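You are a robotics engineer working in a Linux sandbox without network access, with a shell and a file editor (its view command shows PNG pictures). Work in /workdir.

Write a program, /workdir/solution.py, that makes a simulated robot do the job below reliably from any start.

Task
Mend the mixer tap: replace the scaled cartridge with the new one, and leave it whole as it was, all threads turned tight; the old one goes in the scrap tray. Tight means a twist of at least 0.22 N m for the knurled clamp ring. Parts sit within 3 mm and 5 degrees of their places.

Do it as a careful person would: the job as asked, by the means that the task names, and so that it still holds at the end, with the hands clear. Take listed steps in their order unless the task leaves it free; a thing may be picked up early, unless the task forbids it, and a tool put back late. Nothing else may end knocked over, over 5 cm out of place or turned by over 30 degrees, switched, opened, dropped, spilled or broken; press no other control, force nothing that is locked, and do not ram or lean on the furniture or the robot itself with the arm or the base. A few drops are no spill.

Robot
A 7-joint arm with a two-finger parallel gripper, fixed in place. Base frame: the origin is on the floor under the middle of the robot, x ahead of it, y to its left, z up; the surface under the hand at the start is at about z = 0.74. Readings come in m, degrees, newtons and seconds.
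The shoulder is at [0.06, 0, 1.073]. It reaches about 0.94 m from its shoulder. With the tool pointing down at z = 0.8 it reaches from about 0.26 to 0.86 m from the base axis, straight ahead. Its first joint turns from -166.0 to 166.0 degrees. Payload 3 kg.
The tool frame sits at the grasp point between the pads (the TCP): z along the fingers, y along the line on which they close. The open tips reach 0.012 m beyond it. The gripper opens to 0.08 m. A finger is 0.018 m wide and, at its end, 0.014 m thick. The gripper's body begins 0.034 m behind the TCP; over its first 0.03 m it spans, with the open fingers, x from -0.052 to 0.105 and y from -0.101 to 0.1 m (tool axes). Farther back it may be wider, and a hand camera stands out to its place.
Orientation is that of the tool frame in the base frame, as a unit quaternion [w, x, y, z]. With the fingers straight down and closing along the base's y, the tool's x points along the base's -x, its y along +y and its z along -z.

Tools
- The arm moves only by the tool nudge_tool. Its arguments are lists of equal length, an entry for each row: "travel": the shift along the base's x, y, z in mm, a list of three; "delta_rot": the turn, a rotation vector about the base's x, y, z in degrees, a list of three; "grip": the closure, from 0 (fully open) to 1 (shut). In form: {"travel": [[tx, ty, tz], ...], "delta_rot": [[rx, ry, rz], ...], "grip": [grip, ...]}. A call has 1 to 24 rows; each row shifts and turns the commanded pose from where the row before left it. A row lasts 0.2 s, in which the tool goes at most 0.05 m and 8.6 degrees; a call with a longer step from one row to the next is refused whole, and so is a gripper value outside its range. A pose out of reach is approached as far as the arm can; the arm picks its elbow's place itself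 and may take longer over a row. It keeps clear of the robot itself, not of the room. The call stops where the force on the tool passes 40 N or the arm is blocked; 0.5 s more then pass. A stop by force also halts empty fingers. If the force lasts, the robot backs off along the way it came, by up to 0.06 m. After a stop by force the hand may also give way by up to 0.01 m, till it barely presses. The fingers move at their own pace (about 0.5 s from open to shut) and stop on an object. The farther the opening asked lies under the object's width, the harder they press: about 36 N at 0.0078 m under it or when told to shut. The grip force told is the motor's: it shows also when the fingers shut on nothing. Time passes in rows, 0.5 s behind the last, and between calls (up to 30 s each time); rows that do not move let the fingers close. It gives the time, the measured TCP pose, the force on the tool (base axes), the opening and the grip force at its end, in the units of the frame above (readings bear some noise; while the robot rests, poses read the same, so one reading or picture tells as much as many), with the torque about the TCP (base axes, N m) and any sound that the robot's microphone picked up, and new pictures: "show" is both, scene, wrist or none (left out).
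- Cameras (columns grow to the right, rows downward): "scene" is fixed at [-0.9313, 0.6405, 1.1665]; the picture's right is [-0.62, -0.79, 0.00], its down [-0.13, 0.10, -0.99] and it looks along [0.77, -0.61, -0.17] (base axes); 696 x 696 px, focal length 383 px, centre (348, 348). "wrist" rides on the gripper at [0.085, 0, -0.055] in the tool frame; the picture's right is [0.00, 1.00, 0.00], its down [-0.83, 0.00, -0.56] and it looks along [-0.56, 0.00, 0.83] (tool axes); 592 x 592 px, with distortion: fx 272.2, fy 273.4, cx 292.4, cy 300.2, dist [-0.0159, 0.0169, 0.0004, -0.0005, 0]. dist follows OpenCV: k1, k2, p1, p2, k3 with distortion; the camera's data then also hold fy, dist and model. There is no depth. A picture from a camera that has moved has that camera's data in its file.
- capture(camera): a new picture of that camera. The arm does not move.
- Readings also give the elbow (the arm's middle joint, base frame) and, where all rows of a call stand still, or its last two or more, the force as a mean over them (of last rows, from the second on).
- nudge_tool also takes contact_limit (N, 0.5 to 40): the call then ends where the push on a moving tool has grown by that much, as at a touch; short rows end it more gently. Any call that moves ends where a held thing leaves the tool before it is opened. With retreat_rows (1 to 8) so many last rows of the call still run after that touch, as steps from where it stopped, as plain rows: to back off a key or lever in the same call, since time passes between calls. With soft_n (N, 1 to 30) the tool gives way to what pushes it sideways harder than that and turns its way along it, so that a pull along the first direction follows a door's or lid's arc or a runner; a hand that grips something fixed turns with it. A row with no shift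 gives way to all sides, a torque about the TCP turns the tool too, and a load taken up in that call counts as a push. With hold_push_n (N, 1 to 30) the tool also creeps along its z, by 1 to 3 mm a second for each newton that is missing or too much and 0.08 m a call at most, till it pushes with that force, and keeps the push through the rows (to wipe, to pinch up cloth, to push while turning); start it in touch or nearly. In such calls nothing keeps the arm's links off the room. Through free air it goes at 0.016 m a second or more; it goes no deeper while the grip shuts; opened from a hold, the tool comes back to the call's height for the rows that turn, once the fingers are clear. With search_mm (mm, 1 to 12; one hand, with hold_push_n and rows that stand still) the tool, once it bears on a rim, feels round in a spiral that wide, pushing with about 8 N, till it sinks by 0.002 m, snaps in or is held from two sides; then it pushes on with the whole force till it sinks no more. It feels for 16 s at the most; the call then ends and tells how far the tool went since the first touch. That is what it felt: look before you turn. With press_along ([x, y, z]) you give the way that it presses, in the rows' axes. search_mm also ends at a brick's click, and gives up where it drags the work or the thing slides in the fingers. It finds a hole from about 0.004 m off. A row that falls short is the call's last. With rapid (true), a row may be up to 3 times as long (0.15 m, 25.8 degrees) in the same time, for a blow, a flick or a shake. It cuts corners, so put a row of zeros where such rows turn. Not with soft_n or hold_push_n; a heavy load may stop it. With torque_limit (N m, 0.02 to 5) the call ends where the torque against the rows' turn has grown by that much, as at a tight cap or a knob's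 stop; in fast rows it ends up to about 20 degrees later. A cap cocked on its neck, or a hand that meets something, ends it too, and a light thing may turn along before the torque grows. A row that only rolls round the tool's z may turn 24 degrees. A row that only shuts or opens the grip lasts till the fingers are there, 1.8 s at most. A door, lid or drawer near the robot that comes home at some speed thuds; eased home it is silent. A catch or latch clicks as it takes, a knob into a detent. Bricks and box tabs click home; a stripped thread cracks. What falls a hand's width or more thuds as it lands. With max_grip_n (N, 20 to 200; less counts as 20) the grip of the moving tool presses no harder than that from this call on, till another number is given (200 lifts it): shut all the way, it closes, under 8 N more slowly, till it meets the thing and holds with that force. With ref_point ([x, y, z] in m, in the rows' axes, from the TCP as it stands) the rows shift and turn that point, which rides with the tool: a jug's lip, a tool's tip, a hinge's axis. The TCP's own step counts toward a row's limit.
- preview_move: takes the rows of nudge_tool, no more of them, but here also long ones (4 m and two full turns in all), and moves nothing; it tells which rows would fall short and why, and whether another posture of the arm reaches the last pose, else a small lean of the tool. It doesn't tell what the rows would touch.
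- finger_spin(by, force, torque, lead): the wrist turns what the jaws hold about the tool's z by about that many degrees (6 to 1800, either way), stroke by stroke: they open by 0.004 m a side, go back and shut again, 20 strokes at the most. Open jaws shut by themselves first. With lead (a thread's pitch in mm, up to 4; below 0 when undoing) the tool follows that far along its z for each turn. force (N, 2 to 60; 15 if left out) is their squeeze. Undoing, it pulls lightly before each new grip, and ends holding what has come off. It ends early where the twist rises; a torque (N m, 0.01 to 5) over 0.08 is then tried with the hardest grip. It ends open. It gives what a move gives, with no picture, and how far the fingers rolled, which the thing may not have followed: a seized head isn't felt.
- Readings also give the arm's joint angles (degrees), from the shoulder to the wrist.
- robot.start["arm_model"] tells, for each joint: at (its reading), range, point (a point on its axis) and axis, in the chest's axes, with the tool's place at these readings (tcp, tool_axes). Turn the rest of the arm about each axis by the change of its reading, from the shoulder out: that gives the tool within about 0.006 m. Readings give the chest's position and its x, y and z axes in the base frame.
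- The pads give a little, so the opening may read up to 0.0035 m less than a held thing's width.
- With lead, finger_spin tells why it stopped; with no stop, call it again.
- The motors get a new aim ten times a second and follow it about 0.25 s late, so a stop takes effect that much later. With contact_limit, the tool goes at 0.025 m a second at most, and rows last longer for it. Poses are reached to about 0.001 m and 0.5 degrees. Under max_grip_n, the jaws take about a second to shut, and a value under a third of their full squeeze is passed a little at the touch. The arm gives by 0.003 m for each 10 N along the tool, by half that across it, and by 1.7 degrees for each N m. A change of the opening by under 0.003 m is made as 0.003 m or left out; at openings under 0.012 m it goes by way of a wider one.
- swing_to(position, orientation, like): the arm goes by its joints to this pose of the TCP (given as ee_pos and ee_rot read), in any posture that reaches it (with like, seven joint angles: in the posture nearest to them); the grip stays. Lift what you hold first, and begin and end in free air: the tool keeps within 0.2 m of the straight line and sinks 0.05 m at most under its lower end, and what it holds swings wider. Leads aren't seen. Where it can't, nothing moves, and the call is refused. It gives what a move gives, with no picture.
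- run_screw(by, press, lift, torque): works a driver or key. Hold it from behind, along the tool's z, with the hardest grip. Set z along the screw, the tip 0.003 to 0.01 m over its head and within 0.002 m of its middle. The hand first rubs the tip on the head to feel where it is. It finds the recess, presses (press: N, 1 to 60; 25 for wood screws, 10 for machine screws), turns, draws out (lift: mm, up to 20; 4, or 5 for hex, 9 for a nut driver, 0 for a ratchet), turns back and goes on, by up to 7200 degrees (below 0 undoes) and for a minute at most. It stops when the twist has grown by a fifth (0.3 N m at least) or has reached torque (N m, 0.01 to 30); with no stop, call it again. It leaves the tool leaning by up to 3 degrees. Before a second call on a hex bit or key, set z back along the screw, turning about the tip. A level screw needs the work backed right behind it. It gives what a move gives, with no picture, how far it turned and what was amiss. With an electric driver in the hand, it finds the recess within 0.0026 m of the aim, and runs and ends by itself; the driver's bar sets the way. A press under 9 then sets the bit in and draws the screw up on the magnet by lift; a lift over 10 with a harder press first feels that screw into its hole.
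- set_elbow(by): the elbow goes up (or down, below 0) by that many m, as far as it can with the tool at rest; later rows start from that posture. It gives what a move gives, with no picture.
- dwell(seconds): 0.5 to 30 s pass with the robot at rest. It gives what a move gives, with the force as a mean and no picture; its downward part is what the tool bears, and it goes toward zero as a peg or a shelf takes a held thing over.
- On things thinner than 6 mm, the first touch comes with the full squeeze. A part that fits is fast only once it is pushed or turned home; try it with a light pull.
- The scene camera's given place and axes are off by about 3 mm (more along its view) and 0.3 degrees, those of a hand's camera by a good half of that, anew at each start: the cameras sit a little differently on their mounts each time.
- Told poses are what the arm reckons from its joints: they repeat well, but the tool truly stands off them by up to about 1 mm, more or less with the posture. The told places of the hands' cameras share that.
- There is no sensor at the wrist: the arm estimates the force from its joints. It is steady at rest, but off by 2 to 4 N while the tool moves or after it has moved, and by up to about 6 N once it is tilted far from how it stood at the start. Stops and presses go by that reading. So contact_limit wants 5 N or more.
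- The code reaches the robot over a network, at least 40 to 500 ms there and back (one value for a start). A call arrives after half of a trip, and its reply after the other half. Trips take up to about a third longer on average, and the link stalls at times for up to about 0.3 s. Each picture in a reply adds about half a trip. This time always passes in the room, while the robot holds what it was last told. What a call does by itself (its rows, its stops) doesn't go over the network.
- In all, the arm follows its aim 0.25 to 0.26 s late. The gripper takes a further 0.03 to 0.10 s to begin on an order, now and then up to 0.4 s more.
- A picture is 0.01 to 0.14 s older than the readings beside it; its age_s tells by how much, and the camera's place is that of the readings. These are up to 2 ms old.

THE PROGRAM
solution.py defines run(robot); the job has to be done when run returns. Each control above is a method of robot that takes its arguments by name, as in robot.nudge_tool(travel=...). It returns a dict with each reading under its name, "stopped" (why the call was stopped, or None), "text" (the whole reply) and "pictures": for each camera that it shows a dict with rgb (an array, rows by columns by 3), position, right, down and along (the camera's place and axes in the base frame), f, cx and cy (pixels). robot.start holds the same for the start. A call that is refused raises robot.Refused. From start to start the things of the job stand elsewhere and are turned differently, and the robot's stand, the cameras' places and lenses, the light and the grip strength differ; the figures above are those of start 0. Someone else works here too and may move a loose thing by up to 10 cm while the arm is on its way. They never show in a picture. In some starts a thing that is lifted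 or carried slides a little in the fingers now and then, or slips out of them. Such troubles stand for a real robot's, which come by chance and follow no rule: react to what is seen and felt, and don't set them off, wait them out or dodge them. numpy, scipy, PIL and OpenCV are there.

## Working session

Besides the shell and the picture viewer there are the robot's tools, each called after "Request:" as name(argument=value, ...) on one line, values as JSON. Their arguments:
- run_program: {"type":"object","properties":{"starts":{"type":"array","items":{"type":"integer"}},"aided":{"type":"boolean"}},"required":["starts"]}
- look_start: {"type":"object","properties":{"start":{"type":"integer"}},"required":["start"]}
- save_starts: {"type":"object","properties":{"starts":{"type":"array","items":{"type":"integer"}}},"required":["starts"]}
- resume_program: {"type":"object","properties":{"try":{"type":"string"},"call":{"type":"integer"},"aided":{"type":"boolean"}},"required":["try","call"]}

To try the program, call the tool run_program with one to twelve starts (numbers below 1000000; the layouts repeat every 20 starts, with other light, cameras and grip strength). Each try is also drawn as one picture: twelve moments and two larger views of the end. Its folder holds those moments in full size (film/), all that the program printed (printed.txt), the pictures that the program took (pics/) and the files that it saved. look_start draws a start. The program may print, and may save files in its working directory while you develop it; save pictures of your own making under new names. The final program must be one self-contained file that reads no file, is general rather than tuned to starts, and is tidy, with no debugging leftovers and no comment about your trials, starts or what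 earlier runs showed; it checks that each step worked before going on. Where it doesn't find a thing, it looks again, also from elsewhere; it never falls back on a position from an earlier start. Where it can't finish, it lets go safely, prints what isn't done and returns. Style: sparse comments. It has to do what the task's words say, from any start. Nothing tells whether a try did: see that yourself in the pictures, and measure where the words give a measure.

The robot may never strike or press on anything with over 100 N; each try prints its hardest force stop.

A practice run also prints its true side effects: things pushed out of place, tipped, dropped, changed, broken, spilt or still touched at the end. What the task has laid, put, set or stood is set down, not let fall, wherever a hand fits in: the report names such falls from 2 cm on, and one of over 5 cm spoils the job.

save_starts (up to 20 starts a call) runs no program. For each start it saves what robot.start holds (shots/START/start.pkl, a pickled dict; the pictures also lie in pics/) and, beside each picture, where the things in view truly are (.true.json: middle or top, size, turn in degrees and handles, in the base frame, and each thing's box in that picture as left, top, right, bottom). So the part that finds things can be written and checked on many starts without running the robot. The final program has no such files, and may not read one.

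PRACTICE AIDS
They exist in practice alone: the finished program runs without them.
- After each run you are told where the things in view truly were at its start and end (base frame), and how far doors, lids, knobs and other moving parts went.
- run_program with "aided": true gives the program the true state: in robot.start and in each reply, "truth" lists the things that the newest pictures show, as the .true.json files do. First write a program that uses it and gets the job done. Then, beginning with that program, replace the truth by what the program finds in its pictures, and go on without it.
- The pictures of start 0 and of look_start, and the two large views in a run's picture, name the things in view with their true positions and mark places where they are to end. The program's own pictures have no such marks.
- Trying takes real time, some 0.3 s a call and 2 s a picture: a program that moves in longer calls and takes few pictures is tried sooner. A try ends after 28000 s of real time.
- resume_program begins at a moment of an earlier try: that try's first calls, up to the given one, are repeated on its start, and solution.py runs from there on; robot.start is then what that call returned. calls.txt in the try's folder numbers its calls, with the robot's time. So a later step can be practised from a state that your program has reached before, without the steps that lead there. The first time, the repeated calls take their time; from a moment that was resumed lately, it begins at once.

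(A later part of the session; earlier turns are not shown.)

View /workdir/pics/k_104.png

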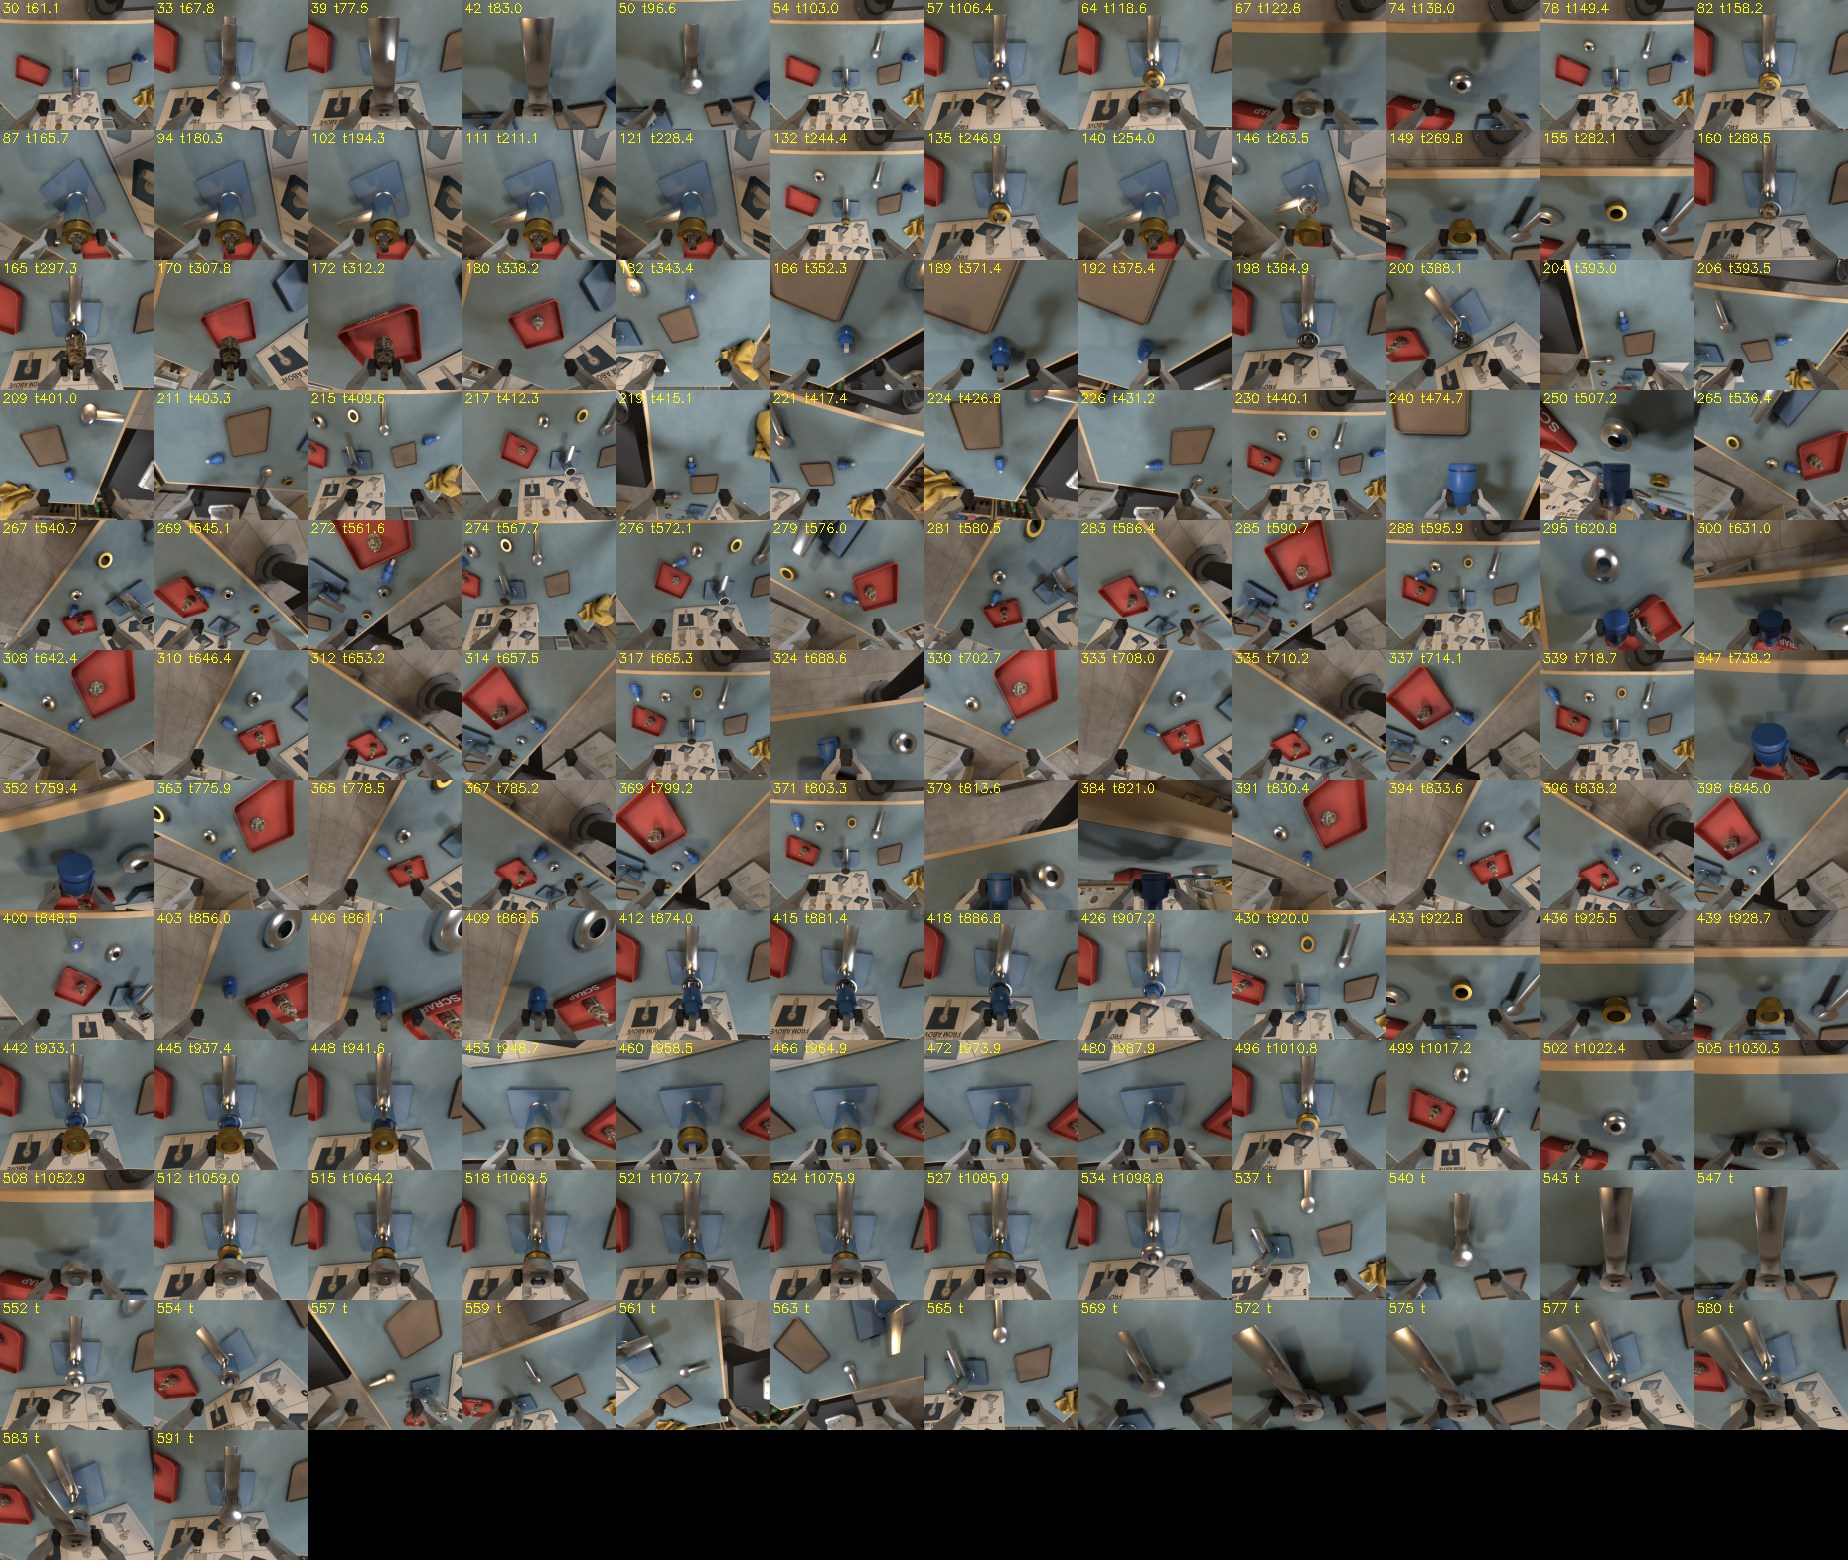

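View /workdir/pics/k_94.png

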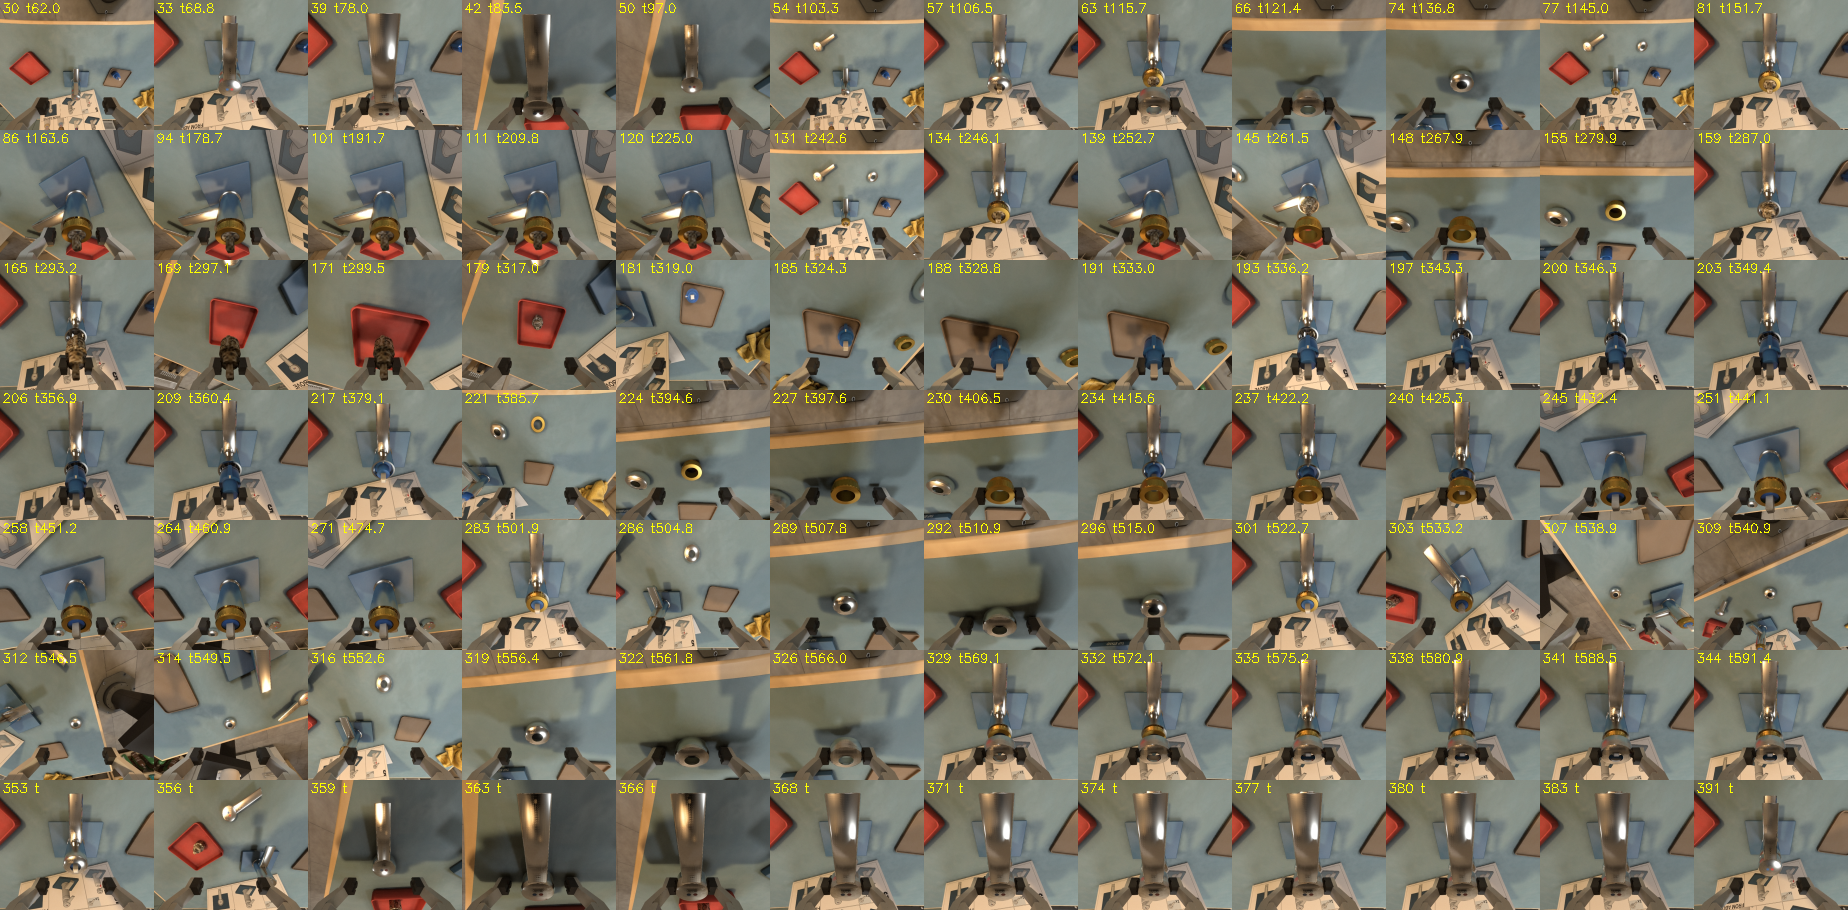

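View /workdir/pics/k_95.png

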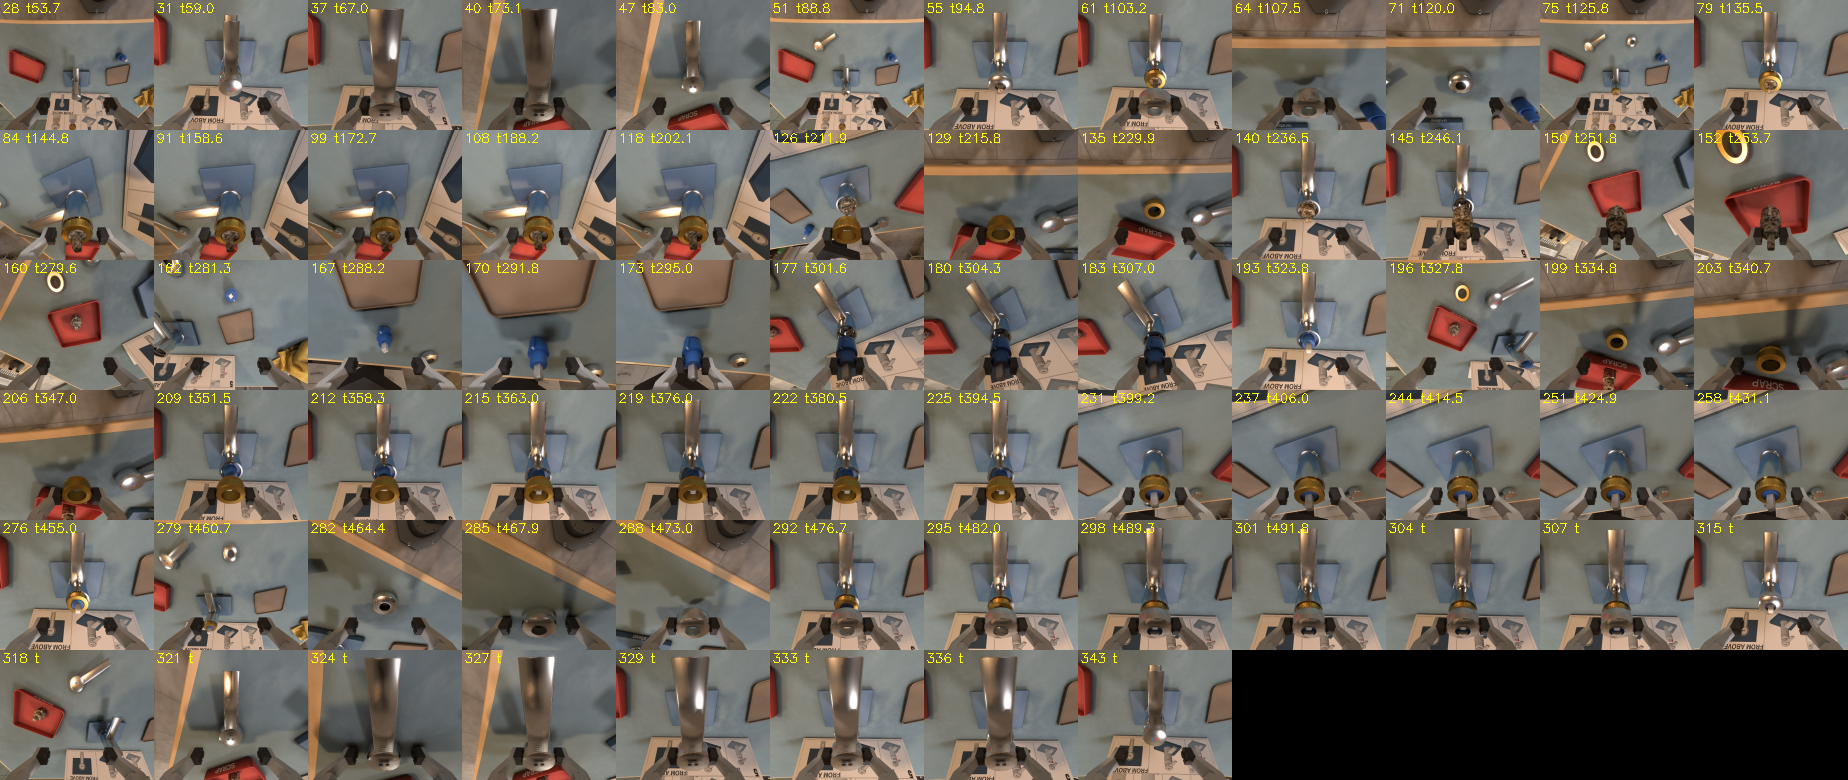

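```bash
cd /workdir && md5sum solution.py dev/sol.py dev/sol_v7.py && wc -l solution.py && ls pics/k_97.png pics/k_98.png && python3 -c "import ast;ast.parse(open('solution.py').read());print('ok')" && grep -n "open(\|truth\|imwrite\|\.save(" solution.py | head; ls -d */ | head -30
```

```text
aaf6abd3732a8ab4bead0b614e9297b0  solution.py
aaf6abd3732a8ab4bead0b614e9297b0  dev/sol.py
aaf6abd3732a8ab4bead0b614e9297b0  dev/sol_v7.py
1542 solution.py
pics/k_97.png
pics/k_98.png
ok
dev/
pics/
runs/
shots/
start0/
```

View /workdir/pics/k_97.png

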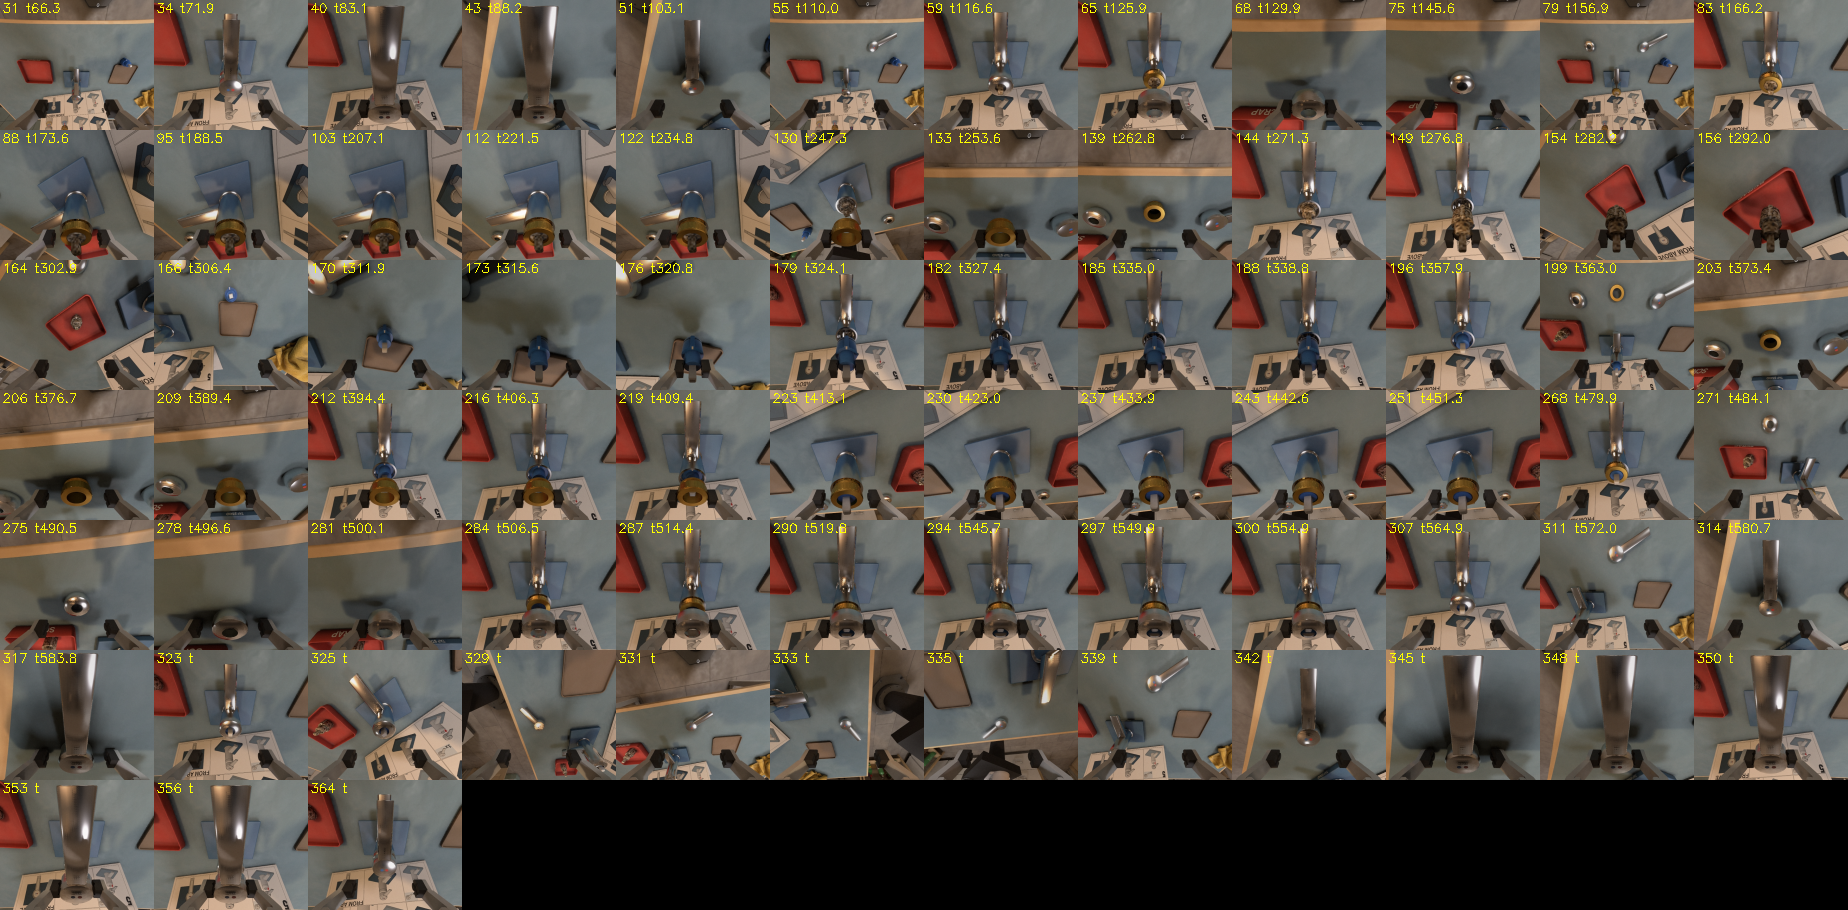

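View /workdir/pics/k_98.png

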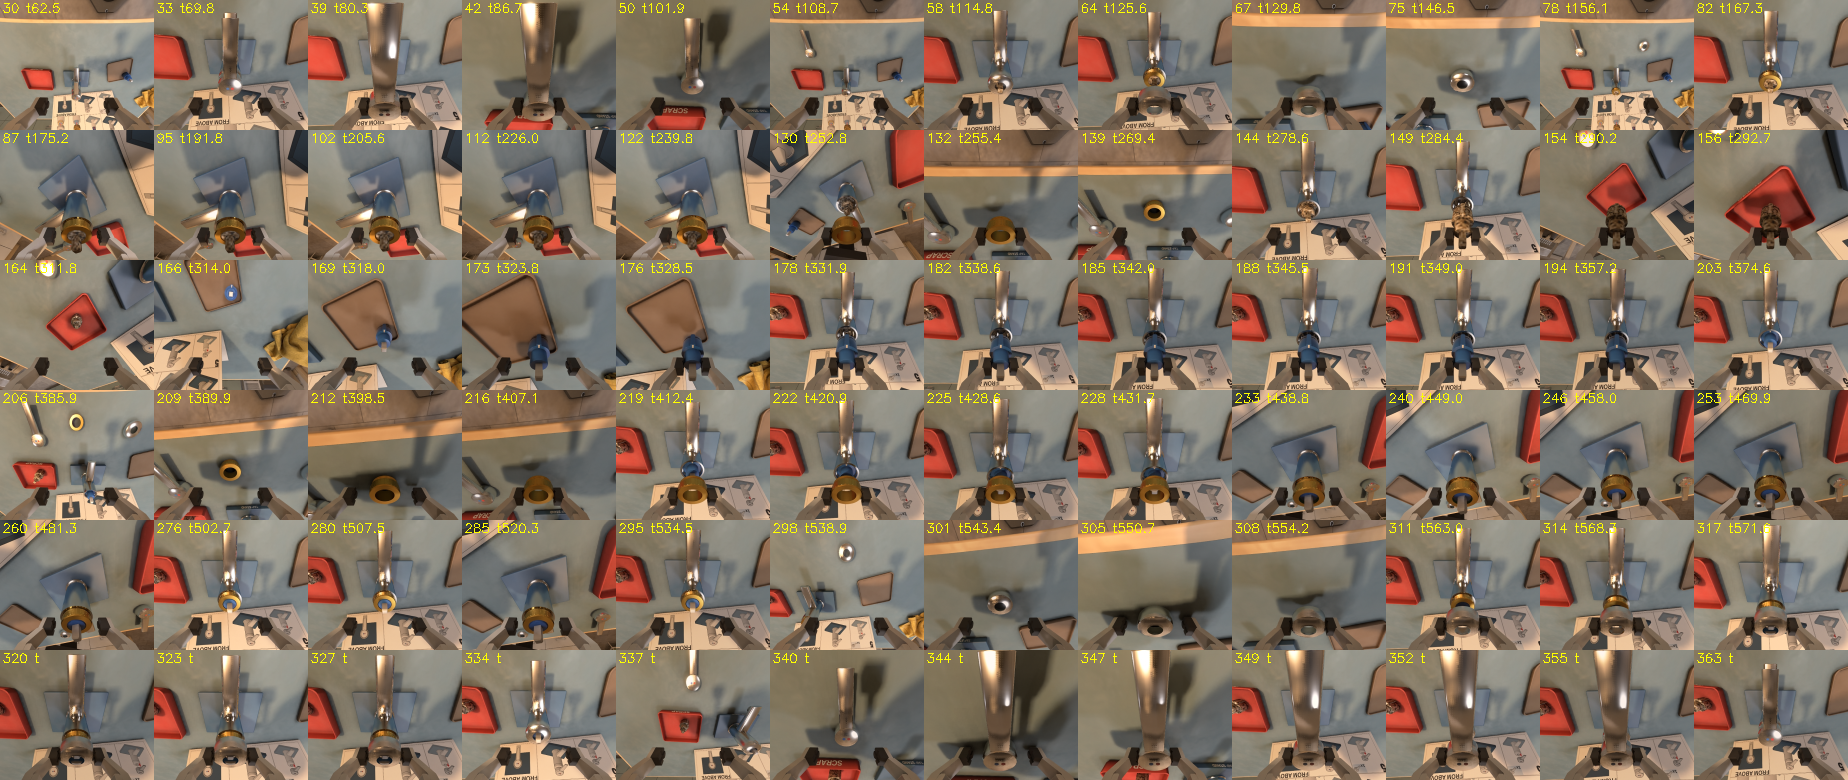

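```bash
cd /workdir && ls runs | tail -15; for d in $(ls -d runs/049* 2>/dev/null); do echo "== $d"; ls $d | head -20; done | head -60
```

```text
048_start91
048_start92
048_start93
049_start100
049_start102
049_start104
049_start105
049_start109
049_start113
049_start94
049_start95
049_start96
049_start97
049_start98
049_start99
== runs/049_start100
calls.txt
film
film.png
pics
printed.txt
solution.py
== runs/049_start102
calls.txt
film
film.png
pics
printed.txt
solution.py
== runs/049_start104
calls.txt
film
film.png
pics
printed.txt
solution.py
== runs/049_start105
calls.txt
film
film.png
pics
printed.txt
solution.py
== runs/049_start109
calls.txt
film
film.png
pics
printed.txt
solution.py
== runs/049_start113
calls.txt
film
film.png
pics
printed.txt
solution.py
== runs/049_start94
calls.txt
film
film.png
pics
printed.txt
solution.py
== runs/049_start95
calls.txt
film
film.png
pics
printed.txt
solution.py
== runs/049_start96
calls.txt
film
film.png
```

```bash
cd /workdir && ls pics | grep '^k_' ; ls dev | head -80
```

```text
k_104.png
k_80.png
k_81.png
k_82.png
k_83.png
k_87.png
k_93.png
k_94.png
k_95.png
k_97.png
k_98.png
aided.py
base.py
brief.sh
build.sh
build3.sh
build4.sh
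d1.py
d2.py
d3.py
d4.py
d5.py
d6.py
d7.py
e1.py
e10.py
e2.py
e3.py
e4.py
e5.py
e6.py
e7.py
e8.py
e9.py
ed.py
f0.py
f1.py
f2.py
f3.py
f4.py
f5.py
f6.py
f7.py
f8.py
g1.py
g2.py
g3.py
g4.py
g5.py
g6.py
g7.py
g8.py
h1.py
h2.py
h3.py
h4.py
h5.py
h6.py
hook.py
i1.py
i2.py
i3.py
i4.py
j1.py
j2.py
j3.py
j4.py
j5.py
j6.py
j7.py
j8.py
j9.py
k1.py
k2.py
k3.py
k4.py
k5.py
lay.py
logs.py
mkres.py
mont.py
mount.pkl
mount2.pkl
off.py
pick.py
rec.sh
sol.py
sol_v1.py
sol_v2a.py
sol_v2b.py
sol_v3a.py
```

```bash
cd /workdir && for s in 94 95 96 97 98 99 100 102 104 105 109 113; do d=runs/049_start$s; echo "== $s  pics=$(ls $d/pics | grep -c 'wrist.*png') md5=$(md5sum < $d/solution.py | cut -c1-8)"; cat $d/printed.txt | cut -c1-220 | head -12; done; cat dev/mont.py
```

```text
== 94  pics=96 md5=aaf6abd3
The tap is mended.
== 95  pics=80 md5=aaf6abd3
The tap is mended.
== 96  pics=77 md5=aaf6abd3
The tap is mended.
== 97  pics=87 md5=aaf6abd3
The tap is mended.
== 98  pics=84 md5=aaf6abd3
The tap is mended.
== 99  pics=80 md5=aaf6abd3
The tap is mended.
== 100  pics=80 md5=aaf6abd3
The tap is mended.
== 102  pics=81 md5=aaf6abd3
The tap is mended.
== 104  pics=146 md5=aaf6abd3
The tap is mended.
== 105  pics=76 md5=aaf6abd3
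The tap is mended.
== 109  pics=80 md5=aaf6abd3
The tap is mended.
== 113  pics=78 md5=aaf6abd3
The tap is mended.
import sys
from PIL import Image, ImageDraw
# mont.py out cols scale crop(l,t,r,b|-) files...
out, cols, sc, crop = sys.argv[1], int(sys.argv[2]), float(sys.argv[3]), sys.argv[4]
ims=[]
for f in sys.argv[5:]:
    im=Image.open(f).convert('RGB')
    if crop!='-': im=im.crop(tuple(map(int,crop.split(','))))
    im=im.resize((int(im.width*sc),int(im.height*sc)),Image.BICUBIC)
    ImageDraw.Draw(im).text((2,2),'/'.join(f.split('/')[-3::2]),fill=(255,255,0))
    ims.append(im)
w,h=ims[0].size
W=Image.new('RGB',(w*cols,h*((len(ims)+cols-1)//cols)))
for i,im in enumerate(ims): W.paste(im,(w*(i%cols),h*(i//cols)))
W.save(out)
```

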